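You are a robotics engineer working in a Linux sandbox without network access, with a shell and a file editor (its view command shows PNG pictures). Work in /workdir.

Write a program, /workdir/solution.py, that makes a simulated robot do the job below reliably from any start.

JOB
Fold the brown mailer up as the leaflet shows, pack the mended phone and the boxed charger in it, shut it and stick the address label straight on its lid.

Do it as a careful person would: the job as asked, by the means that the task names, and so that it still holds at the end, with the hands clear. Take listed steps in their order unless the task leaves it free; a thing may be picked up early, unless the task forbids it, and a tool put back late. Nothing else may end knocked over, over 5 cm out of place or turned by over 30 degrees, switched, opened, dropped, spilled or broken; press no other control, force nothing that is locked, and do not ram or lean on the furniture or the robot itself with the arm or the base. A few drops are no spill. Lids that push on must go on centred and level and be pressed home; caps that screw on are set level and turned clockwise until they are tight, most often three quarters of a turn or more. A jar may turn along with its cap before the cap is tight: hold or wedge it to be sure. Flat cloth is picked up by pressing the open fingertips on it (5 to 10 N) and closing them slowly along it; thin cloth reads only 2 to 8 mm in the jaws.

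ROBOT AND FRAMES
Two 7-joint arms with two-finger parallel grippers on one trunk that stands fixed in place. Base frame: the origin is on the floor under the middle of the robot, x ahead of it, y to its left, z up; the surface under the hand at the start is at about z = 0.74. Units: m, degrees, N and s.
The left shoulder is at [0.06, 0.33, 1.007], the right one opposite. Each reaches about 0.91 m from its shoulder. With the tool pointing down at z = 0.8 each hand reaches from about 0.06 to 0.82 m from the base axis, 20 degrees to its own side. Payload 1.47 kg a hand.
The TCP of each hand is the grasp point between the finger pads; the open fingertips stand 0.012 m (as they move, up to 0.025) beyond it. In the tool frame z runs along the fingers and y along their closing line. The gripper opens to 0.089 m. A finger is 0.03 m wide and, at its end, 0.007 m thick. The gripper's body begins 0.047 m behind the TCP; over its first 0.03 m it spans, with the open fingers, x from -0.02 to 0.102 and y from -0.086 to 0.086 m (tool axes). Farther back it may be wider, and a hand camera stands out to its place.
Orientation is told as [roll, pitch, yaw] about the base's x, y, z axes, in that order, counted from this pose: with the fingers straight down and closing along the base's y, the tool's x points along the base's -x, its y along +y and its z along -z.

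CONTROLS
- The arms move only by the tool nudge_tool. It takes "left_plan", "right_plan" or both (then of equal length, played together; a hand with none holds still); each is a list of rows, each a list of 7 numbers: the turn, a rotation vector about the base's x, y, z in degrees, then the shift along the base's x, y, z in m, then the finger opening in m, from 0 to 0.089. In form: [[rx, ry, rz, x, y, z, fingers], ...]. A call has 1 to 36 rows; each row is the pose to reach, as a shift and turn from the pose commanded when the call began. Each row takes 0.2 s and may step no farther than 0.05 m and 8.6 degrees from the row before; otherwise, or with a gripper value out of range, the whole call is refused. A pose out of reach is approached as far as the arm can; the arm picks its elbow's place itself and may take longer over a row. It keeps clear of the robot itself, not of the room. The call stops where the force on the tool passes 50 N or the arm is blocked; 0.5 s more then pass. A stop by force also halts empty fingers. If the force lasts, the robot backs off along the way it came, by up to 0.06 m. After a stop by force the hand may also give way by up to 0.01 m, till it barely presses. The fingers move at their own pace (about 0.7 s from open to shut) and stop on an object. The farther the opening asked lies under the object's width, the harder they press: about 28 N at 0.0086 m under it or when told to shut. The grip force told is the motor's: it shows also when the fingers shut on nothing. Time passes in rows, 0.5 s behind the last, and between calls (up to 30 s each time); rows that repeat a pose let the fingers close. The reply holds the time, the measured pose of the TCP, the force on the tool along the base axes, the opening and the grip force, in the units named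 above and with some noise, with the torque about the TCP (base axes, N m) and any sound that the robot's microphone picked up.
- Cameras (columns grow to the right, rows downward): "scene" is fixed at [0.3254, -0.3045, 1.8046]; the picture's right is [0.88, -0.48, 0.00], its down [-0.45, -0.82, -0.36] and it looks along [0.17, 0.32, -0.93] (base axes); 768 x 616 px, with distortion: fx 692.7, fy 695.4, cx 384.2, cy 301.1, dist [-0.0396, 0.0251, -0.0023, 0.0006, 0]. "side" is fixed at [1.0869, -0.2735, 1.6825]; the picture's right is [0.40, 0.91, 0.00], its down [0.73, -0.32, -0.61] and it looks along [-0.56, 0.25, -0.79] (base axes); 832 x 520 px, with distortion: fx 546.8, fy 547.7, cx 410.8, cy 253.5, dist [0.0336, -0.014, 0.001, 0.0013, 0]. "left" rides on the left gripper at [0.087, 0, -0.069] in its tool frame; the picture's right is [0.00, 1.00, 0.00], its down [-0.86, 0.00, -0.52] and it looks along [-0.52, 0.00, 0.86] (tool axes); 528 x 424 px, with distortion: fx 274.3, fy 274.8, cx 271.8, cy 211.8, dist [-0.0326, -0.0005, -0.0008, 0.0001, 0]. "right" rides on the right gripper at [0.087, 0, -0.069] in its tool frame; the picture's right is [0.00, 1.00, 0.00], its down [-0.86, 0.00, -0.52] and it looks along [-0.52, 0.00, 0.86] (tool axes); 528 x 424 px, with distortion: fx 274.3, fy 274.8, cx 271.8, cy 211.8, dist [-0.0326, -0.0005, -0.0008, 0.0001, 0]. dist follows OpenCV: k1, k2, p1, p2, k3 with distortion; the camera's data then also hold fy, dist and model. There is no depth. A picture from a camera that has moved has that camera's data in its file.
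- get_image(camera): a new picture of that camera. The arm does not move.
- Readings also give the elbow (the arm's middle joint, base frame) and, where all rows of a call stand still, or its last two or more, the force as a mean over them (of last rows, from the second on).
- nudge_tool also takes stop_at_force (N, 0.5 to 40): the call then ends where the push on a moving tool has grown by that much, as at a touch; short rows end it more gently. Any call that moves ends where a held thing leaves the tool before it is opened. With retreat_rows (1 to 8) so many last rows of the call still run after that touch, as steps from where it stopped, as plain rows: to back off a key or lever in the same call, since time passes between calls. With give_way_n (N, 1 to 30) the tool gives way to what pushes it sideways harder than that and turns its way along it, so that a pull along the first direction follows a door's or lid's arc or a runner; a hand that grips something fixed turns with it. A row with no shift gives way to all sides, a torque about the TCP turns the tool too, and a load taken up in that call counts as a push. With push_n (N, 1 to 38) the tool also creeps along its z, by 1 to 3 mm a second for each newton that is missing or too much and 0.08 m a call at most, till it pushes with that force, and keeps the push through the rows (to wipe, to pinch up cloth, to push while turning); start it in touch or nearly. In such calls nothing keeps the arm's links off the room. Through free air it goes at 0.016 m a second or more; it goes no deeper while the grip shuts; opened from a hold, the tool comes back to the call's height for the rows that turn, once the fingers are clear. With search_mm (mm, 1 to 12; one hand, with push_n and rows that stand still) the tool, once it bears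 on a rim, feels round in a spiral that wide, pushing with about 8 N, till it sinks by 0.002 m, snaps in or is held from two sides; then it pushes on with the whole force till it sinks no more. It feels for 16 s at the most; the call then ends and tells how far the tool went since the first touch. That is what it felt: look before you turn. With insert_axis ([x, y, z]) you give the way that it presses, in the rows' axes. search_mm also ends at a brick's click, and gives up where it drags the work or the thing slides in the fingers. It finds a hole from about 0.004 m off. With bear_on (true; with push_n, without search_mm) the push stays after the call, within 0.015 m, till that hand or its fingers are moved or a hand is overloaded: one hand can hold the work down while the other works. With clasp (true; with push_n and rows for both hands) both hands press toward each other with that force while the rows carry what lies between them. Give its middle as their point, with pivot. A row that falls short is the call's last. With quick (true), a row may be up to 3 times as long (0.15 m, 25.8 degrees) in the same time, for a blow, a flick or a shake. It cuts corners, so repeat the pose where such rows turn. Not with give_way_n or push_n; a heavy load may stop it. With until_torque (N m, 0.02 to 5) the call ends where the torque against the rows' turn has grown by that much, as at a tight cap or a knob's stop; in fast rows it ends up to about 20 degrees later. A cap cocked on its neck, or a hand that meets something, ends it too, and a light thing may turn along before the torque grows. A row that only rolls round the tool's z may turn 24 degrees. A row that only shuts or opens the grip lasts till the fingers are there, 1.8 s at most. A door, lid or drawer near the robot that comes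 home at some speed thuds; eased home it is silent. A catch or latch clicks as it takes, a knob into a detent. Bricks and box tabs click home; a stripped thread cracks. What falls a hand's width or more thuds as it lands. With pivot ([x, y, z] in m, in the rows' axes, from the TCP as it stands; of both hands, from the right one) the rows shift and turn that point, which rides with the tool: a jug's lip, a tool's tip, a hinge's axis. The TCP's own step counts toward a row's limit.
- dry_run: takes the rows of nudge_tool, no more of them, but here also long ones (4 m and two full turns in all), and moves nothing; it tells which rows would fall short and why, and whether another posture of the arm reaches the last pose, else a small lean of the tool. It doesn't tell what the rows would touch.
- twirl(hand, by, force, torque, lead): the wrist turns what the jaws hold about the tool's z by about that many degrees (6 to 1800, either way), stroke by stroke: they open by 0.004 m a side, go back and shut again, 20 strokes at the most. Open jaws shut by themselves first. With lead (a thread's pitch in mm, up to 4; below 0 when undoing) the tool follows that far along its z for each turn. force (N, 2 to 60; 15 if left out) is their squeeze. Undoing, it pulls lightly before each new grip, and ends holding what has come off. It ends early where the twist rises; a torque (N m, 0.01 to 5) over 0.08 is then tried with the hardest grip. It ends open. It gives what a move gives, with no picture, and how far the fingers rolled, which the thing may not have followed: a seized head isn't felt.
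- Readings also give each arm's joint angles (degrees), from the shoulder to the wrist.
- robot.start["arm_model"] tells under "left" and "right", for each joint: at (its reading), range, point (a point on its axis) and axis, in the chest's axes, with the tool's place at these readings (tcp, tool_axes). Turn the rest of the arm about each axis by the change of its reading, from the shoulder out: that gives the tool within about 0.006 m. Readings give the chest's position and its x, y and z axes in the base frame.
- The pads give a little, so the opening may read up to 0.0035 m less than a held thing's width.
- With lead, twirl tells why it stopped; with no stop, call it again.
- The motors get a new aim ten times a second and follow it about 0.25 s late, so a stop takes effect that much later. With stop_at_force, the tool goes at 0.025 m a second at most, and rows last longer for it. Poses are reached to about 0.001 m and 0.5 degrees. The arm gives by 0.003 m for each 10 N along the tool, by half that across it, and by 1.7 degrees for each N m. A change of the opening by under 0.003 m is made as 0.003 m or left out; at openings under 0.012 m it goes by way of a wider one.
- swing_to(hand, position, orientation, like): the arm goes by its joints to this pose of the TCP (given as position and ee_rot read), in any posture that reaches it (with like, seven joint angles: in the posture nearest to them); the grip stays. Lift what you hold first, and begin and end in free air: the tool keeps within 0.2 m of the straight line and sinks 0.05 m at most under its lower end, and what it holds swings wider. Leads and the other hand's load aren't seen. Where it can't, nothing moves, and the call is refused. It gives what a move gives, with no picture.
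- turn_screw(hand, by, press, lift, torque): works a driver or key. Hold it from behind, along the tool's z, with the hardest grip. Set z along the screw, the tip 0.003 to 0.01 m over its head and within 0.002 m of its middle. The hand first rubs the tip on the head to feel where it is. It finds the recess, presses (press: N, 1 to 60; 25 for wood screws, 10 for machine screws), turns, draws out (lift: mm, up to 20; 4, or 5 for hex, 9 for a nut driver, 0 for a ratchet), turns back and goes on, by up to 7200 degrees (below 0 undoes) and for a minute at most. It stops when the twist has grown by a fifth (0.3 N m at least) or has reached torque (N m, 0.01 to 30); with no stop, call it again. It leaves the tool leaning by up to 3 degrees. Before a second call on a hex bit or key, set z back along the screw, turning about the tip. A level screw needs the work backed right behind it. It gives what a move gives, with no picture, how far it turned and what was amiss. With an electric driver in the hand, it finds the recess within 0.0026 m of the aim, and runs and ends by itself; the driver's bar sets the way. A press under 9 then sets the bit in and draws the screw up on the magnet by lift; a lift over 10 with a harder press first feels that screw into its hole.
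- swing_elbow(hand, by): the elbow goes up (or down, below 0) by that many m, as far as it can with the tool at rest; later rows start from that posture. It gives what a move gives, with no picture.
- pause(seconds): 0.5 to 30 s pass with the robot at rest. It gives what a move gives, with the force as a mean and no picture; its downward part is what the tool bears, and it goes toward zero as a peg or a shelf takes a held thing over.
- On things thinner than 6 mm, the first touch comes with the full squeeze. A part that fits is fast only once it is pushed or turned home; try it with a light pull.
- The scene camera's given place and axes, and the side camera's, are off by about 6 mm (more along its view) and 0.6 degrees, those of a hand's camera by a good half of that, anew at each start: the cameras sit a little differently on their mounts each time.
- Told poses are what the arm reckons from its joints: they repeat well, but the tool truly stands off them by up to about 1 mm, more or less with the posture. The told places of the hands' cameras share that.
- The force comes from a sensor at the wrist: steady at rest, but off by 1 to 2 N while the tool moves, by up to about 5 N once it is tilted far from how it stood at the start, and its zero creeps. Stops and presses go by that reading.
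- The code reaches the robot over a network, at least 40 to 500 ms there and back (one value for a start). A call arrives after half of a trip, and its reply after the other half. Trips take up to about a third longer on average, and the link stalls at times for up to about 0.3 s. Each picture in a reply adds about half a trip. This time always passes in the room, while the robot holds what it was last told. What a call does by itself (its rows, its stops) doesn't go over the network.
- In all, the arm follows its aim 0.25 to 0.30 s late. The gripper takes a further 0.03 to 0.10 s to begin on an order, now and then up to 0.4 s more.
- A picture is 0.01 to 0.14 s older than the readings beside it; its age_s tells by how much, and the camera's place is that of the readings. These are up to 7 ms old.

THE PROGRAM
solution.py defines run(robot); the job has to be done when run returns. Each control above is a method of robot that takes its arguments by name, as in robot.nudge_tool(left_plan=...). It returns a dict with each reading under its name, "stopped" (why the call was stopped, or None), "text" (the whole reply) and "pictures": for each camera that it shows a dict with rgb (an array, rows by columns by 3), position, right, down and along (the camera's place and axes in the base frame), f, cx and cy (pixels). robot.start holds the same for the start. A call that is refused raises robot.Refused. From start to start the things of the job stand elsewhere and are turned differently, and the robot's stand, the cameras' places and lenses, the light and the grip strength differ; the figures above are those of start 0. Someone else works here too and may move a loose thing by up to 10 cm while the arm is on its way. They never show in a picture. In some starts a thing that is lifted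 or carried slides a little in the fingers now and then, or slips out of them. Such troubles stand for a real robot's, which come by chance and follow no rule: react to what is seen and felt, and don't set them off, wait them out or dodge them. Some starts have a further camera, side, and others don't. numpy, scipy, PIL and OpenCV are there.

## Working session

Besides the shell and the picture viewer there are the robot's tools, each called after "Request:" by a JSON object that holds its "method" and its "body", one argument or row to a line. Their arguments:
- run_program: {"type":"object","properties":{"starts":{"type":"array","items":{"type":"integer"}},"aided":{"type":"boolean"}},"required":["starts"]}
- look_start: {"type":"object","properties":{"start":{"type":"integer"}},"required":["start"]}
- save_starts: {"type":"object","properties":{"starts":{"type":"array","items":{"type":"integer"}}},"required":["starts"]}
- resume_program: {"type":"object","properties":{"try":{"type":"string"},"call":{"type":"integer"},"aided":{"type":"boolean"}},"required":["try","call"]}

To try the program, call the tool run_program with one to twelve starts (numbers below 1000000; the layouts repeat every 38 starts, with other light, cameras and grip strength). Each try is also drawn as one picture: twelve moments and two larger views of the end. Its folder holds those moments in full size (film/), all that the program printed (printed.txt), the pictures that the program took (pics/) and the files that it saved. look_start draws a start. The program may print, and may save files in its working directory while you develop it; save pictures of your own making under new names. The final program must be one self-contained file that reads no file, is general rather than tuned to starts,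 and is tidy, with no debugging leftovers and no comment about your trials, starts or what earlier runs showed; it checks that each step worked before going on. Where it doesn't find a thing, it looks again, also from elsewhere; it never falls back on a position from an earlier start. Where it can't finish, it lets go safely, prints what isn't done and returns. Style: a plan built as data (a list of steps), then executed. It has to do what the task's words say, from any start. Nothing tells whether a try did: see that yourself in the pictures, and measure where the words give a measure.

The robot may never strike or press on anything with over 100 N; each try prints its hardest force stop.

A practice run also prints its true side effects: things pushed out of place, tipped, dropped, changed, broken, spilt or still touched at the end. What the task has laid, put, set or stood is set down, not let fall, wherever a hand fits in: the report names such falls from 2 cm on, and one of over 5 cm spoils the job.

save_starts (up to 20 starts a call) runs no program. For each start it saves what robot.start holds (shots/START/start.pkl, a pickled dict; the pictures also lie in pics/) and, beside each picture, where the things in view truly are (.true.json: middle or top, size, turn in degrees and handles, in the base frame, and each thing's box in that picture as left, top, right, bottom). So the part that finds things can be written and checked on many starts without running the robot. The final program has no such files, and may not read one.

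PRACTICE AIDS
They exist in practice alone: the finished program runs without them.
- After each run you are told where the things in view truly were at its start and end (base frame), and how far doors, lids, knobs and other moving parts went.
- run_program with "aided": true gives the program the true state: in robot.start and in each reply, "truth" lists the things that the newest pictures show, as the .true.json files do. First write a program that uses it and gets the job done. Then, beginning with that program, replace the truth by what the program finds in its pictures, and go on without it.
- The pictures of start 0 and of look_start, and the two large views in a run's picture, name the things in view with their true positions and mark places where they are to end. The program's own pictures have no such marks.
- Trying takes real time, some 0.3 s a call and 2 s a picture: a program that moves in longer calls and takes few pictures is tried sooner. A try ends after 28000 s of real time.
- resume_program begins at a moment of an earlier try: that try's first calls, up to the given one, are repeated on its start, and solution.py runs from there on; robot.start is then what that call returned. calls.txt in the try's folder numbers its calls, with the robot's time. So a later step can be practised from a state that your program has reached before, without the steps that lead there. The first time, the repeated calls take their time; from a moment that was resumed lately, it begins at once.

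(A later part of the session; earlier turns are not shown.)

```bash
cd /workdir; cat src/b_sight.py
```

```text
# ---------------------------------------------------------------- pictures

CAMERAS = 'scene', 'left', 'right'
HUES = np.float32([(0.2, 0.4, 0.2), (1, -1, 0), (0, 1, -1)]).T
BALL = np.array([d / np.linalg.norm(d) for d in itertools.product((-1, 0, 1), repeat=3) if any(d)])


def finger_clouds(arms, hand):
    """Clouds of points whose hulls cover the pads and links of a hand's fingers."""
    (place, axes), half = arms.measured(hand), arms.opening(hand) / 2
    pad, link = ((-2, 2), (9, 2), (16, -12), (16, -42), (-2, -42)), ((2, -32), (20, -32), (52, -60), (-half, -72))
    return [place + np.array([(x, side * (half + y), finger_length(2 * half) + z) for x in (-17, 17) for y, z in part]) @ axes.T
            for side in (1, -1) for part in (pad, link)]


def arm_clouds(arms, hand):
    """Clouds of points whose hulls cover an arm down to the body of its hand."""
    place, axes, hinges, (_, shoulder, upper, elbow, wrist, _, _) = arms.chain(hand, arms.joints(hand))
    fore = wrist + hinges[4] * ((elbow - wrist) @ hinges[4])
    top, flange, left, right, back, camera = place + np.array([
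        (0, 0, -270), (0, 0, -130), (0, 30, -78), (0, -30, -78), (-40, 0, -105), (90, 0, -90)]) @ axes.T
    bulge = hand * 65 * hinges[5]
    rods = ((shoulder, upper, 75), (upper, elbow + hand * 45 * hinges[3], 80), (elbow, fore, 75), (fore, wrist, 65),
            ((fore + wrist + bulge) / 2, wrist + bulge, 55), (wrist, top, 60), (top, flange, 52), (left, right, 45), (back, camera, 30))
    return [(np.linspace(a, b, 4)[:, None] + radius * BALL).reshape(-1, 3) for a, b, radius in rods]


def grown(mask, pixels):
    return cv2.dilate(mask.astype(np.uint8), np.ones((2 * pixels + 1,) * 2, np.uint8)) > 0


def sample(image, pixels):
    return ndimage.map_coordinates(image, [pixels[..., 1], pixels[..., 0]], output=float, order=1)


class View:
    """One picture without its distortion, and its camera's place."""

    def __init__(self, camera, picture, hidden):
        self.camera, self.f, self.centre = camera, picture['f'], np.array([picture['cx'], picture['cy']])
        lens, self.lens = [np.array([[self.f, 0, self.centre[0]], [0, fy, self.centre[1]], [0, 0, 1]])
                           for fy in (picture.get('fy', self.f), self.f)]
        rgb = cv2.undistort(np.ascontiguousarray(picture['rgb'], np.uint8), lens, np.array(picture.get('dist', [0.0] * 5), float), None, self.lens)
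        self.rgb = cv2.GaussianBlur(rgb.astype(np.float32), (0, 0), 0.7) + 3
        self.told = 1000 * np.array(picture['position']), np.array([picture[axis] for axis in ('right', 'down', 'along')])
        self.correct(np.zeros(6))
        self.free = ~self.cover(hidden)

    def correct(self, error):
        """Set the camera off from its told place by this shift and turn in its own axes."""
        eye, axes = self.told
        self.eye, self.axes = eye + error[:3] @ axes, rot(error[3:], 1).T @ axes

    def project(self, points):
        local = (points - self.eye) @ self.axes.T
        return self.centre + self.f * local[..., :2] / np.maximum(local[..., 2:], 10), local[..., 2]

    def cover(self, clouds):
        """The pixels within the hulls of these clouds of points."""
        mask = np.zeros(self.rgb.shape[:2], np.uint8)
        for cloud in clouds:
            pixels, depth = self.project(cloud)
            if np.sum(depth > 10) > 2:
                cv2.fillConvexPoly(mask, cv2.convexHull((8 * pixels[depth > 10]).astype(np.int32)), 1, shift=3)
        return mask > 0

    def weigh(self, table, ground, board):
        """Rate each pixel from bare table (0) to card (1); plain pixels are those with nothing but table behind the card."""
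        self.colours = self.rgb / table
        self.card = np.clip(np.log(self.colours[..., 0] / self.colours[..., 2]) / 0.55, -0.1, 1.2)
        self.plain = self.free & self.cover([ground]) & ~self.cover(board)

    def silhouette(self, mailer):
        """Which contour points of the mailer border on the background; the points, their normals, and both in the picture."""
        points, normals = mailer.contours(self.eye)
        pixels, depth = self.project(points)
        across = normals @ self.axes[:2].T
        across *= (self.f / np.maximum(depth, 10) / np.sum(across ** 2, axis=1))[:, None]
        outward = across / np.linalg.norm(across, axis=1)[:, None]
        mask = self.cover(mailer.slabs()).astype(np.float32)
        inner, near, far = (sample(mask, pixels + k * outward) for k in (-2.5, 2, 6))
        kept = np.flatnonzero((depth > 30) & (inner > 0.5) & (near < 0.5) & (far < 0.5))
        return kept, points[kept], normals[kept], pixels[kept], across[kept]

    def edges(self, mailer, reach):
        """The plain points of the silhouette, and how far outward of each the card is seen to end (nan: nowhere within reach)."""
        kept, points, normals, pixels, across = self.silhouette(mailer)
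        scale = np.linalg.norm(across, axis=1)
        steps = np.arange(-40, 41)
        lines = pixels[:, None] + steps[:, None] * (across / scale[:, None])[:, None]
        plain = ndimage.minimum_filter1d(sample(self.plain.astype(np.float32), lines), 7) > 0.9
        fall = -5 * ndimage.gaussian_filter1d(sample(self.card, lines), 1.6, order=1)
        off = np.abs(steps) / (2 + reach * scale[:, None])
        peaks = plain & (off < 1) & (fall > 0.35) & (fall == ndimage.maximum_filter1d(fall, 5))
        best = np.clip(np.argmax(peaks * (np.minimum(fall, 0.8) + 0.5 - 0.5 * off), axis=1), 1, len(steps) - 2)
        before, top, after = (fall[np.arange(len(best)), best + k] for k in (-1, 0, 1))
        found = (steps[best] + (after - before) / np.maximum(4 * top - 2 * before - 2 * after, 1e-6)) / scale
        found[~peaks.any(axis=1)] = np.nan
        usable = plain[:, len(steps) // 2]
        return kept[usable], points[usable], normals[usable], found[usable], np.hypot(1, 0.8 / scale[usable])

    def plan(self, frame, size, z, scale):
        """The colours and the free pixels of a level patch round the frame, with rows along its u and columns along its v."""
        corner = frame.place((scale / 2 - size[0] / 2, scale / 2 - size[1] / 2, z))
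        warp = self.lens @ self.axes @ np.c_[scale * frame.axes[:, 1], scale * frame.axes[:, 0], corner - self.eye]
        shape = round(size[1] / scale), round(size[0] / scale)
        rows, columns = np.ogrid[:shape[1], :shape[0]]
        colours, free = (cv2.warpPerspective(image, warp, shape, flags=cv2.INTER_LINEAR | cv2.WARP_INVERSE_MAP)
                         for image in (self.colours, self.free.astype(np.float32)))
        return colours, (free > 0.9) & (warp[2, 0] * columns + warp[2, 1] * rows + warp[2, 2] > 30)


def table_colour(views):
    """The colour of the table in one camera: that of the least red of its brighter pixels."""
    ground = ROOM.place(outline_points(rectangle(490, 740, -450, 450), 25))
    pixels = np.concatenate([view.rgb[view.free & view.cover([ground])] for view in views])
    pixels = pixels[pixels[:, 1] > 0.6 * np.median(pixels[:, 1])]
    redness = pixels[:, 0] / pixels[:, 2]
    return np.median(pixels[redness < np.percentile(redness, 45)], axis=0)


def table_edge(views):
    """The x at which all the views show a straight change of colour."""
    size, contrasts = (420, 700), []
    for view in views:
        colours, free = view.plan(Frame(400, 0, 0), size, 0, 1)
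        change = np.linalg.norm(ndimage.gaussian_filter1d(np.log(colours + 0.05), 1.5, axis=0, order=1), axis=2)
        free = ndimage.minimum_filter1d(free, 11, axis=0)
        contrasts.append(np.sum(np.minimum(change, 0.04) * free, axis=1) / (free.sum(axis=1) + 100))
    contrast = np.sum(contrasts, axis=0)
    return 400.5 - size[0] / 2 + np.argmax(ndimage.gaussian_filter1d(contrast - ndimage.median_filter(contrast, 31), 1))


def scan(views, frame, folds, reach, turn):
    """The place within this reach and turn of the frame where the mailer's silhouette fits the views best."""
    shifts = np.array([(x, y, 0) for x, y in itertools.product(np.arange(-reach, reach + 1, 10), repeat=2)])
    yaws = frame.yaw + np.arange(-turn, turn + 1, 5)
    scores = np.zeros((len(yaws), len(shifts)))
    for view in views:
        _, points, normals, _, _ = (part[::3] for part in view.silhouette(Mailer(frame, folds)))
        probes, signs = frame.local(np.r_[points - 9 * normals, points + 9 * normals]), np.repeat([1, -1], len(points))
        rating = np.pad((np.clip(view.card, 0, 1) - 0.5) * view.plain, 1)
        for score, yaw in zip(scores, yaws):
            pixels, _ = view.project(Frame(frame.x, frame.y, yaw).place(probes) + shifts[:, None])
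            columns, rows = (np.clip(pixels[..., k] + 1.5, 0, rating.shape[1 - k] - 1).astype(int) for k in (0, 1))
            score += rating[rows, columns] @ signs
    best_yaw, best_shift = np.unravel_index(np.argmax(scores), scores.shape)
    return Frame(*(frame.origin + shifts[best_shift])[:2], yaws[best_yaw])


Fit = namedtuple('Fit', 'frame folds errors seen matched')


def fit(views, frame, folds, errors, loose_cameras=False):
    """Fit the mailer's place and creases, and if asked the cameras' errors, to the edges of the card in the views."""
    start = np.r_[frame.x, frame.y, frame.yaw, [folds[name] for name in CREASES], np.ravel(errors)]
    firm = [folds[name] == 0 or 87 <= folds[name] <= 91 for name in CREASES]
    camera_spread = np.repeat([6, 0.6, 3, 0.35, 3, 0.35], 3)
    spread = np.r_[8, 8, 3, np.where(firm, 2, 5) * (0.01 if loose_cameras else 1), camera_spread * (1 if loose_cameras else 0.01)]

    def unpacked(state):
        return Frame(*state[:3]), dict(zip(CREASES, state[3:-18])), state[-18:].reshape(3, 6)

    state = start
    for reach in (16, 10, 5, 3) + (3, 3) * loose_cameras:
        frame, folds, errors = unpacked(state)
        mailer, slopes, offs, noises = Mailer(frame, folds), [], [], []
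        for view in views:
            camera = CAMERAS.index(view.camera)
            view.correct(errors[camera])
            kept, points, normals, off, noise = view.edges(mailer, reach)

            def turning(axis, pivot):
                return np.radians(np.sum(normals * np.cross(axis, points - pivot), axis=1))

            slope = np.zeros((len(kept), len(state)))
            slope[:, :3] = np.c_[normals[:, :2], turning(Z, frame.origin)]
            slope[:, 3:-18] = np.transpose([turning(*hinge) for hinge in mailer.hinges[1:]]) * Mailer.RIDES_ON[kept]
            slope[:, -18:][:, 6 * camera:6 * camera + 6] = -np.c_[normals @ view.axes.T, np.transpose([turning(axis, view.eye) for axis in view.axes])]
            slopes.append(slope), offs.append(off), noises.append(noise)
        slope, off, noise = map(np.concatenate, (slopes, offs, noises))
        seen, found = len(off), np.isfinite(off)
        slope, off, noise, change = slope[found], off[found], noise[found], np.zeros(len(state))
        for width in (1, 0.7, 0.5, 0.4):
            weight = (1 + ((off - slope @ change) / (width * reach + noise)) ** 2) ** -2 / (2 * noise) ** 2
            change = np.linalg.solve((slope.T * weight) @ slope + np.diag(spread ** -2), (slope.T * weight) @ off + (start - state) / spread ** 2)
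        state = state + change
    return Fit(*unpacked(state), seen, int(np.sum(np.abs(off - slope @ change) < 1.5 * noise)))


def likeliest(views, frame, before, after):
    """The creases' angles on the way from before to after that explain the views best; in doubt, those after."""
    shares, wrong = np.transpose([(1, 0), (0.85, 500), (0.7, 500), (0.4, 100), (0, 100)])
    tried = [{name: before[name] + share * (after[name] - before[name]) for name in CREASES} for share in shares]
    for view, (i, folds) in itertools.product(views, enumerate(tried)):
        pixel = np.linalg.norm(frame.place(50 * Z) - view.eye) / view.f
        mask, margin = view.cover(Mailer(frame, folds).slabs()), 1 + round(2.5 / pixel)
        wrong[i] += pixel ** 2 * np.sum(view.plain & ((view.card > 0.7) & ~grown(mask, margin) | (view.card < 0.3) & ~grown(~mask, margin)))
    return tried[np.argmin(wrong)]


def likeness(colours, free, pattern):
    """For each place of the pattern in the picture: how alike the two are in form and contrast, and what share is free."""
    def means(image):
        rows, columns = pattern.shape[:2]
        return cv2.blur(image, (columns, rows), anchor=(0, 0))[:1 - rows, :1 - columns]

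    image, pattern = colours @ HUES, (pattern - pattern.mean(axis=(0, 1))) @ HUES
    shared = cv2.matchTemplate(image, pattern, cv2.TM_CCORR) / pattern[..., 0].size
    spread = np.sum(means(image ** 2) - means(image) ** 2 + np.mean(pattern ** 2, axis=(0, 1)), axis=2)
    return 2 * shared / spread, means(free.astype(np.float32))


def spot(views, thing, around, z, surround, reach, turn):
    """The place within this reach and turn of the frame where a thing's top at height z fits the views best, and how well."""
    for scale, yaw_step in ((4 if reach > 130 else 2.5, 7.5), (1.5, 2), (0.7, 0.5)):
        pattern, border, best = painted(thing, surround, scale), int(reach / scale), (-1, around)
        size = (np.array(pattern.shape[:2]) + 2 * border) * scale
        for yaw in around.yaw + np.arange(-turn, turn + 0.1, yaw_step):
            frame, total, weights = Frame(around.x, around.y, yaw), 0, 0.1
            for view in views:
                alike, share = likeness(*view.plan(frame, size, z, scale), pattern)
                weight = share ** 6 * view.f / np.linalg.norm(frame.place(z * Z) - view.eye)
                total, weights = total + weight * alike, weights + weight
            scores = total / weights
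            if scores.max() > best[0]:
                shift = (np.array(np.unravel_index(np.argmax(scores), scores.shape)) - border) * scale
                best = scores.max(), Frame(*frame.place((*shift, 0))[:2], yaw)
        (score, around), reach, turn = best, 2.5 * scale, yaw_step * 0.8
    return around, score


class Sight:
    """Finds the things and follows the mailer, with the scene camera and the two on the hands."""

    def __init__(self, robot, arms):
        self.robot, self.arms = robot, arms
        self.errors, self.table = np.zeros((3, 6)), {}
        self.box, self.edge, self.places = Frame(510, 0, 0), 270, {}
        self.expected = self.folds = dict.fromkeys(CREASES, 0)

    def pictures(self, cameras=CAMERAS):
        views = []
        for camera in cameras:
            picture = self.robot.get_image(camera=camera)['pictures'][camera]
            hidden = [cloud for hand in SIDE for cloud in finger_clouds(self.arms, hand)
                      + (arm_clouds(self.arms, hand) if SIDE[hand] != camera else [])]
            views.append(View(camera, picture, hidden))
        return views

    def read(self, views):
        """Apply what is known of the cameras and the table to the views."""
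        ground = ROOM.place(outline_points(rectangle(self.edge + 5, self.edge + 540, -540, 540), 25))
        board = [place.place(np.r_[outline_points(rectangle(-u, u, -v, v), 25), outline_points(rectangle(-u, u, -v, v), 25, top)])
                 for place, (u, v), top in self.obstacles() if top < 40]
        for view in views:
            view.correct(self.errors[CAMERAS.index(view.camera)])
            view.weigh(self.table[view.camera], ground, board)
        return views

    def obstacles(self):
        """What stands on the table: its place, half its length and width, and its height."""
        return [(place, np.array(THINGS[name].size[:2]) / 2 + 1, THINGS[name].size[2] + self.ground(name, place)[0])
                for name, place in self.places.items()]

    def in_mailer(self, place):
        return np.all(np.abs(self.box.local(place.origin)[:2]) < (45, 80))

    def ground(self, name, place):
        """How high above the table a thing at this place lies, and the colour round it."""
        if name in ('board', 'feeder'):
            return 0, BARE
        if name == 'label':
            return (65.5, BROWN) if self.in_mailer(place) else (75, np.average([SLATE, BARE], axis=0, weights=(3, 1)))
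        if self.in_mailer(place):
            return CARD + THINGS['phone'].size[2] * (name == 'charger'), SHADE
        size = np.array(THINGS['board'].size)
        if np.all(np.abs(self.places['board'].local(place.origin)[:2]) < size[:2] / 2 + 12):
            return size[2], np.average([YELLOW, BARE], axis=0, weights=(2, 1))
        return 0, BARE

    def locate(self, views, name, around, reach, turn):
        """Search for a thing within this reach and turn of a frame.  Tells whether it is there."""
        thing, (foot, surround) = THINGS[name], self.ground(name, around)
        place, alike = spot(views, thing, around, foot + thing.size[2], surround, reach, turn)
        there = alike > thing.alike * (0.7 if surround is SHADE else 1)
        if there:
            self.places[name] = place
        return there

    def survey(self, views):
        """Find the table's edge, the flat blank and the other things; the blank also trues up the cameras."""
        self.table = {camera: table_colour([view for view in views if view.camera == camera]) for camera in CAMERAS}
        self.errors, self.places, self.edge = np.zeros((3, 6)), {}, 270
        self.edge = table_edge(self.read(views))
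        found = fit(views, scan(self.read(views), Frame(510, 0, 0), self.folds, 200, 85), self.folds, self.errors, True)
        if found.matched < max(200, 0.65 * found.seen):
            raise Trouble('the flat mailer is not in sight')
        self.box, self.errors = found.frame, found.errors
        self.edge = table_edge(self.read(views))
        for name, around, reach, turn in (('board', Frame(600, -300, 0), 280, 180), ('feeder', Frame(600, 300, 0), 280, 60),
                                          ('phone', None, 190, 180), ('charger', None, 190, 180)):
            if not self.locate(views, name, around or self.places['board'], reach, turn):
                raise Trouble(f'the {name} is not in sight')

    def find(self, name):
        """Look for the phone, the charger or the label: where it was, in or on the mailer, then all round."""
        views = self.read(self.pictures())
        if name == 'label':
            self.locate(views, 'feeder', self.places['feeder'], 125, 30)
            feeder = self.places['feeder']
            searches = (Frame(*feeder.place((-47, 0, 0))[:2], feeder.yaw), 12, 8), (self.box, 45, 45)
        else:
            searches = (self.places[name], 125, 180), (self.box, 55, 180), (Frame(self.box.x + 100, self.box.y - 200, 0), 330, 180)
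        return self.places[name] if any(self.locate(views, name, *search) for search in searches) else None

    def track(self, folds):
        """Follow the mailer, whose creases should now have these angles.  Tells whether it was seen."""
        views, hoped = self.read(self.pictures()), {**self.expected, **folds}
        found = fit(views, self.box, hoped, self.errors)
        self.expected = likeliest(views, found.frame, self.expected, hoped) if folds else hoped
        if any(abs(self.expected[name] - hoped[name]) > 1 for name in folds):
            found = fit(views, self.box, self.expected, self.errors)
        if found.matched < 0.8 * found.seen:
            moved = fit(views, scan(views, self.box, self.expected, 130, 45), self.expected, self.errors)
            found = moved if moved.matched > 1.2 * found.matched + 5 else found
        if found.matched <= 0.35 * found.seen:
            return False
        self.box, self.folds = found.frame, found.folds
        return True
```

```bash
cd /workdir; sed -n 1,430p src/c_steps.py
```

```text
# ---------------------------------------------------------------- the state of the work

class Job:
    """What is known of the work, and which hand holds the mailer how."""

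    def __init__(self, robot):
        self.robot, self.arms = robot, Arms(robot)
        self.sight = Sight(robot, self.arms)
        self.holding, self.locked, self.setbacks = None, set(), 0

    @property
    def box(self):
        return self.sight.box

    def see(self, folds=None):
        """Look at the mailer; folds are the angles that its creases are expected to have taken."""
        if not self.sight.track(folds or {}):
            raise Trouble('the mailer is not in sight')
        return self.box

    def find(self, name):
        place = self.sight.find(name)
        if not place:
            raise Trouble(f'the {name} is not in sight')
        return place

    def hold(self, grip=None, hand=None):
        """Have the mailer held with this grip of this hand alone, or not at all."""
        if self.holding == (grip, hand):
            return
        if self.holding:
            old_grip, old_hand = self.holding
            self.holding = None
            old_grip.release(self, old_hand)
        if grip:
            grip.take(self, hand)
            self.holding = grip, hand


def beside(box, hand, yaw, opening=0):
    """A pose to wait in: beside the mailer, and not too near the shoulder."""
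    return box.pose(hand, (max(-10, 385 - box.x), 200, 200), yaw, opening=opening)


def wait(job, hand, yaw, opening=0):
    """Rise and go to wait beside the mailer."""
    arms = job.arms
    if arms.pose[hand][2] < TABLE + 110:
        arms.go(hand, at_height(arms.pose[hand], 150))
    arms.travel(hand, beside(job.box, hand, yaw, opening))


def make_way(job, hand, yaw, goal):
    """Wait clear of the mailer's way to the goal."""
    wait(job, hand, yaw)
    job.arms.go(hand, beside(Frame(goal.x, hand * max(hand * goal.y, hand * job.box.y), 0), hand, yaw))


def withdraw(job, hand):
    """Open the fingers a little, draw the hand back along them and up, and go to look at the mailer from the side."""
    arms, box = job.arms, job.box
    arms.sync(hand)
    if arms.pose[hand][2] < TABLE + 130:
        pose = gripped(arms.pose[hand], min(89, arms.opening(hand) + 12))
        back = shifted(pose, -60 * attitude(pose)[:, 2])
        arms.go(hand, pose, dwell=2)
        arms.settle(hand, back, at_height(back, max(150, back[2] - TABLE)), step=15)
    outward = hand * max(0, 190 - hand * box.local(arms.pose[hand][:3])[1])
    arms.go(hand, at_height(shifted(arms.pose[hand], outward * box.axes[:, 1]), 190))
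    arms.travel(hand, raised(beside(box, hand, 270, 40), 15 * job.setbacks))


def let_go(job):
    """After a setback: bring the working hand clear, then the holding one, and look again."""
    holder = job.holding and job.holding[1]
    moves = [partial(withdraw, job, hand) for hand in SIDE if hand != holder]
    moves += [job.hold, partial(withdraw, job, holder)] if holder else []
    for move in moves + ([job.see] if job.sight.places else []):
        with suppress(Trouble, job.robot.Refused):
            move()


# ---------------------------------------------------------------- room on the table
# A zone is (points of its outline in the mailer's axes, the height from which it is taken up).

def zone(u0, u1, v0, v1, z):
    return outline_points(rectangle(u0, u1, v0, v1), 12), z


FLAT_BLANK = [(np.concatenate([outline_points(panel.corners, 15) for panel in PANELS.values()]), 0)]
SIDE_WORK = {RIGHT: [zone(-52, 52, -224, 224, 0), zone(-60, 140, -140, 140, 30), zone(-100, 137, -330, -93, 24)],
             LEFT: [zone(-52, 52, -125, 224, 0), zone(-60, 140, -140, 140, 30), zone(-100, 137, 93, 330, 24)]}
ROLL_WORK = [zone(-70, 60, -150, 150, 0), zone(-60, 150, -140, 140, 30), zone(-55, 55, -215, 215, 15), zone(-25, 60, -325, 325, 36)]
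BOX_WORK = [zone(-70, 60, -100, 100, 0), zone(-70, 170, -120, 120, 40), zone(20, 125, 93, 190, 36)]


def crowding(job, frame, zones, wanted=12):
    """By how much the zones lack the wanted room from the other things when the mailer lies at this frame."""
    lack = 0
    for points, height in zones:
        points = frame.place(points)
        for place, half, top in job.sight.obstacles():
            if top > height:
                beyond = np.abs(place.local(points)[:, :2]) - half
                gaps = np.linalg.norm(np.maximum(beyond, 0), axis=1) + np.minimum(beyond.max(axis=1), 0)
                lack += max(0, wanted - gaps.min()) * (1 if height == 0 or top > 40 else 0.03)
    return lack


def roomy_place(job, zones, xs, y_range, liked, allowed=bool):
    """The square-on place for the mailer nearest to the liked one that leaves room for the zones."""
    places = [Frame(x, y, 0) for x in xs for y in np.arange(y_range[0], y_range[1] + 1, 5)]
    return min(filter(allowed, places), key=lambda p: crowding(job, p, zones) + 0.02 * np.hypot(p.x - liked[0], p.y - liked[1]))


def roomy_way(job, start, goal):
    """Frames from the start to the goal, by a detour where the flat blank would brush something."""
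    def way(forward, sideways, turned):
        via = Frame(start.x + forward * (goal.x - start.x), (start.y + goal.y) / 2 + sideways,
                    start.yaw + turned * (goal.yaw - start.yaw))
        return [a.toward(b, t) for a, b in ((start, via), (via, goal)) for t in (0.25, 0.5, 0.75, 1)]

    def cost(frames):
        length = sum(a.distance(b) for a, b in zip([start] + frames, frames))
        return sum(crowding(job, frame, FLAT_BLANK, 6) for frame in frames) + 0.1 * length

    return min(itertools.starmap(way, itertools.product((0.5, 0, 1), (0, -25, 25, -50, 50), (0.5, 0.15, 0.85))), key=cost)


def side_place(job, hand):
    """Where the tray lies, overhanging the table's edge, while this hand works on its side."""
    edge = job.sight.edge
    easy = np.interp(edge, (280, 480), (-40, 50))
    liked = np.clip(job.box.y, -easy, easy) if easy > 0 else hand * easy
    return roomy_place(job, SIDE_WORK[hand], [edge + 26], sorted((hand * (easy + 35), -hand * 210)), (edge, liked))


# ---------------------------------------------------------------- ways to hold the mailer

Grip = namedtuple('Grip', 'take release')


def over_base(box, hand, u, v, z):
    return box.pose(hand, (u, v, z), np.interp(hand * box.y, (80, 200), (5, 20)), opening=44)


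def take_base(job, hand):
    """Press the open fingers on the floor of the tray."""
    wait(job, hand, 30)
    box = job.see()
    u, v = (16, 50) if hand == RIGHT else (0, 36)
    job.arms.go(hand, over_base(box, hand, -5, 150, 170), over_base(box, hand, -12, v, 120), over_base(box, hand, -8, v, 75))
    job.arms.press(hand, over_base(box, hand, u, v, 3), 20)
    job.see()


def release_base(job, hand):
    box = job.box
    job.arms.lift(hand)
    job.arms.go(hand, over_base(box, hand, -10, 40, 75), over_base(box, hand, -15, 50, 120), over_base(box, hand, -5, 150, 170),
                beside(box, hand, 30))


def take_side_wall(job, hand):
    """Pinch a finished double wall from above."""
    arms = job.arms
    wait(job, hand, 180, 40)
    box = job.see()
    arms.go(hand, *[box.pose(hand, at, 180, opening=40) for at in ((-10, 170, 170), (0, 90, 130), (0, 90, 38))], dwell=1)
    arms.go(hand, box.pose(hand, (0, 90, 38)), dwell=3)
    arms.go(hand, box.pose(hand, (0, 90, 32)), step=3, dwell=1)
    if not 6 < arms.opening(hand) < 14:
        raise Trouble('the side wall is not between the fingers')
    job.see()


def release_side_wall(job, hand):
    arms, box = job.arms, job.box
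    arms.go(hand, raised(arms.pose[hand], 5))
    arms.go(hand, opened(arms.pose[hand], 36), dwell=2)
    arms.go(hand, box.pose(hand, (-4, 90, 130), opening=36), box.pose(hand, (-10, 170, 170), opening=36),
            beside(box, hand, 200, 36))


def on_front_wall(wall, height, yaw, opening=0):
    """The left or right hand's place, lean and opening astride a front wall that stands at this angle."""
    lean = min(wall + 7, 87) - 90
    return (-52 - 48 * cosd(wall) + (height - 48) * sind(lean), 58, height), yaw, (lean, 0), opening


def take_front_wall(job, hand, yaw=270):
    """Pinch the front wall from above."""
    arms = job.arms
    wait(job, hand, yaw, 34)
    box, wall = job.see(), job.sight.folds['front wall']

    def at(height, opening):
        return box.pose(hand, *on_front_wall(wall, height, yaw, opening))

    arms.go(hand, box.pose(hand, (-40, 160, 160), yaw, opening=34), at(100, 34), at(37, 34), dwell=1)
    arms.go(hand, at(37, 0), dwell=3)
    if box.x > job.sight.edge + 55:
        arms.go(hand, at(33, 0), step=3, dwell=1)
    if not 1.2 < arms.opening(hand) < 6:
        raise Trouble('the front wall is not between the fingers')
    job.see()


def release_front_wall(job, hand, yaw=270):
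    arms = job.arms
    pose = at_height(arms.pose[hand], 37)
    arms.go(hand, pose)
    arms.go(hand, opened(pose, 26), dwell=2)
    arms.go(hand, opened(shifted(pose, -60 * attitude(pose)[:, 2]), 26), job.box.pose(hand, (-40, 160, 160), yaw, opening=26),
            beside(job.box, hand, yaw, 26))


BASE = Grip(take_base, release_base)
SIDE_WALL = Grip(take_side_wall, release_side_wall)
FRONT_WALL = Grip(take_front_wall, release_front_wall)


# ---------------------------------------------------------------- moving the mailer

def drag_blank(job):
    """Drag the blank with two fingertips until its front wall overhangs the table's edge."""
    arms, edge = job.arms, job.sight.edge
    liked = min(side_place(job, RIGHT).y, np.interp(edge, (380, 480), (-20, -110)))
    goal = roomy_place(job, FLAT_BLANK, [edge + 78], (-170, np.interp(edge, (280, 380), (-10, 40))), (edge, liked))
    job.hold()
    for hand in SIDE:
        arms.travel(hand, ROOM.pose(hand, (job.box.x - 10, 160 + hand * job.box.y, 190), 270))
    hover = None
    for _ in range(12):
        start = job.see()
        if abs(start.x - goal.x) < 4 and abs(start.y - goal.y) < 14 and abs(start.yaw) < 2.5:
            return
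        touch = {hand: Frame(start.x, start.y, start.yaw / 2).pose(hand, (-5, 100, 6), 270) for hand in SIDE}
        if hover is None or hover.distance(start) > 15:
            hover = start
            arms.move({h: [at_height(arms.pose[h], 110), at_height(touch[h], 110), at_height(touch[h], 45)] for h in SIDE}, dwell=1)
            continue
        arms.move({h: [raised(touch[h], 20), touch[h]] for h in SIDE}, dwell=1)
        arms.move({h: [touch[h]] for h in SIDE}, dwell=4, push_n=7)
        beyond = 1.12 + min(0.5, 2 / start.distance(goal))
        way = [start.toward(frame, beyond) for frame in roomy_way(job, start, goal)]
        arms.move({h: [start.carrying(arms.pose[h], frame) for frame in way] for h in SIDE}, step=9, turn=4, dwell=1, push_n=7)
        arms.move({h: [raised(arms.pose[h], 42)] for h in SIDE}, dwell=1)
        for hand in SIDE:
            arms.sync(hand)
        hover = job.sight.box = goal
    raise Trouble('the blank does not follow the fingers')


def slide(job, hand, goal):
    """Slide the mailer to the goal by the front wall that the hand holds."""
    arms, start = job.arms, job.box
    pose = at_height(arms.pose[hand], 38)
    way = start, Frame(start.x + np.clip(goal.x - start.x, -60, 15), goal.y, 0), goal
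    arms.go(hand, *[start.carrying(pose, frame) for frame in way], step=12, turn=2, dwell=1, loaded=True)
    job.sight.box = goal


def carry(job, goal):
    """Take the mailer by its front wall, slide it to the goal and let go."""
    job.hold()
    make_way(job, RIGHT, 100, goal)
    take_front_wall(job, LEFT, 90)
    slide(job, LEFT, goal)
    release_front_wall(job, LEFT, 90)
    if job.see().distance(goal) > 12:
        raise Trouble('the mailer is not where it was slid to')


def ready_side(job, hand):
    """Have the tray lie right for the work on one side, held by the other hand."""
    box, goal = job.box, side_place(job, hand)
    overhang = Frame(*box.place((0, hand * 146, 0))[:2], 0).x - job.sight.edge
    if not 17 < overhang < 35 or abs(box.y - goal.y) > 20 or abs(box.yaw) > 5:
        carry(job, goal)
    job.hold(BASE, -hand)


def carry_box(job):
    """Set the box back from the edge, to where there is room to finish it."""
    xs = np.arange(max(job.sight.edge + 65, 450), 561, 10)
    carry(job, roomy_place(job, BOX_WORK, xs, (-130, 60), (500, -25)))


# ---------------------------------------------------------------- folding

def scoop(box, hand, u, v, z, yaw=175, outward=0):
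    """Shut fingers that slope up toward the robot, to get under card that overhangs the table's edge."""
    return box.pose(hand, (u, v, z), yaw, (-45, outward), point=(15, 0, 0))


def crease_back_wall(job):
    """Hold the back wall down and lift the floor; with the floor laid down again the back wall stays aslant."""
    arms = job.arms
    drag_blank(job)
    box = job.box
    arms.move({h: [at_height(arms.pose[h], max(70, arms.pose[h][2] - TABLE)), box.pose(h, (20, 135, 130) if h == LEFT else (50, 190, 150))] for h in SIDE})
    arms.swing(LEFT, scoop(box, LEFT, -70, 42, 110))
    hold = resting(box.pose(RIGHT, (92, 50, 3), 180, (10, 0), 50), 3)
    arms.move({RIGHT: [raised(hold, 100), raised(hold, 20)],
               LEFT: [scoop(box, LEFT, -110, 42, 60), scoop(box, LEFT, -125, 42, 30)]})
    arms.press(RIGHT, hold, 20)
    box = job.see()

    def under(points):
        return [scoop(box, LEFT, u, 42, z) for u, z in points]

    arms.settle(LEFT, *under([(-125, -17)]))
    arms.go(LEFT, *under([(-99, -17)]), dwell=1)
    arms.go(LEFT, *under(arc((51.5, 1.5), 148, range(0, 96, 5), -1, 1.5)), step=15, dwell=1)
    arms.go(LEFT, *under(arc((51.5, 1.5), 148, range(90, 29, -6), -1, 1.5) + [(-125, 70)]), step=20)
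    arms.lift(RIGHT, 30)
    down = [(92, 150)] + arc((51.5, 1.5), 85, range(60, 4, -5), -1, -8)
    arms.move({RIGHT: [box.pose(RIGHT, (u, 50, z)) for u, z in down], LEFT: [arms.pose[LEFT], *under([(-125, 30)])]},
              step=20, dwell=1)
    arms.lift(RIGHT, 40)
    arms.move({RIGHT: [at_height(arms.pose[RIGHT], 150), box.pose(RIGHT, (40, 170, 190))],
               LEFT: [at_height(arms.pose[LEFT], 110), *under([(-70, 115)])]})


def stand_back_wall(job):
    """Bend the back wall far over the floor, so that it springs back to upright."""
    arms, box = job.arms, job.box
    arms.swing(RIGHT, box.pose(RIGHT, (150, 104, 200), 270))
    arms.swing(LEFT, box.pose(LEFT, (-50, 20, 130), -85, (-55, 0)))
    hold = resting(box.pose(LEFT, (-30, -20, 3), -85, (-55, 0)), 3)
    arms.go(LEFT, raised(hold, 40))
    arms.press(LEFT, hold, 22)
    box = job.see()

    def at(u, v, z):
        return box.pose(RIGHT, (u, v, z), 270)

    def on_wing(angle):
        return at(65.5 + 151 * cosd(angle), 104, 151 * sind(angle) - np.interp(angle, (50, 90), (32, 17)))

    def on_back(angle, radius=134, v=104):
        return at(59.5 + radius * cosd(angle), v, radius * sind(angle) + 2)

    arms.settle(RIGHT, at(194, 104, 140), at(200, 104, 55))
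    arms.go(RIGHT, *map(on_wing, range(37, 90, 4)), *map(on_back, range(93, 130, 4)),
            on_back(128, 100, 60), on_back(130, 54, 25), step=15, dwell=1)
    arms.go(RIGHT, at(25, 25, 43), at(15, 25, 30), step=12, dwell=1)
    arms.go(RIGHT, at(10, 25, 30), step=1, dwell=6, push_n=28)
    arms.go(RIGHT, at(18, 25, 38), at(35, 25, 50), at(70, 25, 55), at(150, 25, 55), at(150, 104, 130), step=20)
    arms.go(RIGHT, at(140, 200, 200), at(0, 210, 200))
    arms.lift(LEFT)
    arms.go(LEFT, box.pose(LEFT, (-70, 20, 130), -85, (-55, 0)))


def stand_front_wall(job):
    """Scoop the front wall up at the table's edge and bend it over the floor."""
    arms = job.arms
    if not 66 < job.box.x - job.sight.edge < 89 and job.sight.folds['front wall'] < 20:
        drag_blank(job)
    arms.travel(LEFT, scoop(job.box, LEFT, -75, 42, 115))
    arms.go(LEFT, scoop(job.box, LEFT, -125, 42, 40))
    job.hold(BASE, RIGHT)
    box = job.box

    def under(points):
        return [scoop(box, LEFT, u, 42, z) for u, z in points]

    arms.settle(LEFT, *under([(-125, 40), (-125, -17)]))
    arms.go(LEFT, *under([(-97, -17), (-97, 10)] + arc((-51.5, 1.5), 50, range(25, 134, 6), -1, 2)), step=12, dwell=1)
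    arms.go(LEFT, shifted(arms.pose[LEFT], (6, 0, -5)), step=1, dwell=4, push_n=24, insert_axis=[0, 0, -1])
    arms.go(LEFT, *under(arc((-51.5, 1.5), 50, range(125, 64, -15), -1, 2) + [(-110, 70), (-95, 100)]),
            scoop(box, LEFT, -75, 100, 125))
    job.hold()


def fold_ear(job, hand, end):
    """Push one ear (end: -1 front, 1 back) far into the tray from the side, so that it springs back to square."""
    arms = job.arms
    ready_side(job, hand)
    box, dodge = job.box, 20 if end > 0 else 0

    def at(inward, v, z=31, away=0):
        away -= np.interp(box.x, (310, 370), (12, 0)) if end < 0 else 0
        return box.pose(hand, (end * (51.5 - inward), v, z), 100 + away, (-away, 55 - abs(away) / 6), point=(15, 0, 0))

    if arms.pose[hand][2] > TABLE + 100:
        arms.travel(hand, at(40 if end < 0 else 63, 190, 160))
    arms.go(hand, at(-30, 150, 70 if end < 0 else 80), at(-30, 150, 50), at(-32, 127), dwell=1)
    arms.go(hand, at(-8, 127), at(10, 124), at(24, 110, 34), at(34, 91, 38, dodge / 4), at(35, 73, 37, dodge * 0.6),
            at(27, 62, 34, dodge), at(15, 56, 31, dodge), step=10, dwell=2)
    arms.go(hand, at(27, 62, 34, dodge), at(35, 74, 35, dodge * 0.6), at(38, 84, 80, dodge * 0.6), at(38, 150, 80), step=20)


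def raise_side(job, hand):
    """Scoop one side's flap up at the table's edge, so that it stays aslant."""
    arms = job.arms
    ready_side(job, hand)
    box = job.box

    def at(u, v, z):
        return scoop(box, hand, u, v, z, 170, -14)

    def lifting(angles):
        return [at(-36, v, z - 14) for v, z in arc((93.3, 1.5), 53, angles, 1, 6)]

    if arms.pose[hand][2] < TABLE + 100:
        arms.go(hand, box.pose(hand, (-11.5, 190, 160), 100, (0, 55), point=(15, 0, 0)))
    arms.travel(hand, at(-30, 150, 135))
    arms.settle(hand, at(-60, 146, 80), at(-66, 146, 30), at(-66, 146, -17))
    arms.go(hand, at(-38, 146, -17), *lifting(range(5, 81, 5)), step=10, dwell=1)
    arms.go(hand, *lifting((70, 55, 40, 25)), at(-75, 146, 20), at(-75, 140, 80), at(-60, 140, 150), step=25)


def handy(box):
    """Whether the right hand can hold the front wall with its camera turned outward."""
    ahead, inward = box.place((-55, -58, 0))[:2] - RIGHT_SHOULDER
    return np.hypot(ahead, inward) > 315 and inward < 1.1 * ahead


def square_tray(job):
    """Set the tray back from the edge, hold its front wall upright and push its back wall upright by a wing."""
    arms = job.arms
    xs = np.arange(max(job.sight.edge + 62, 380), 561, 10)
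    goal = roomy_place(job, ROLL_WORK, xs, (-190, 60), (460, -25), handy)
    job.note(f'style room {goal.x} {goal.y} {crowding(job, goal, ROLL_WORK):.0f} {handy(job.box)}')
    if not handy(job.box):
        carry(job, goal)
    job.hold()
    make_way(job, LEFT, 180, goal)
```

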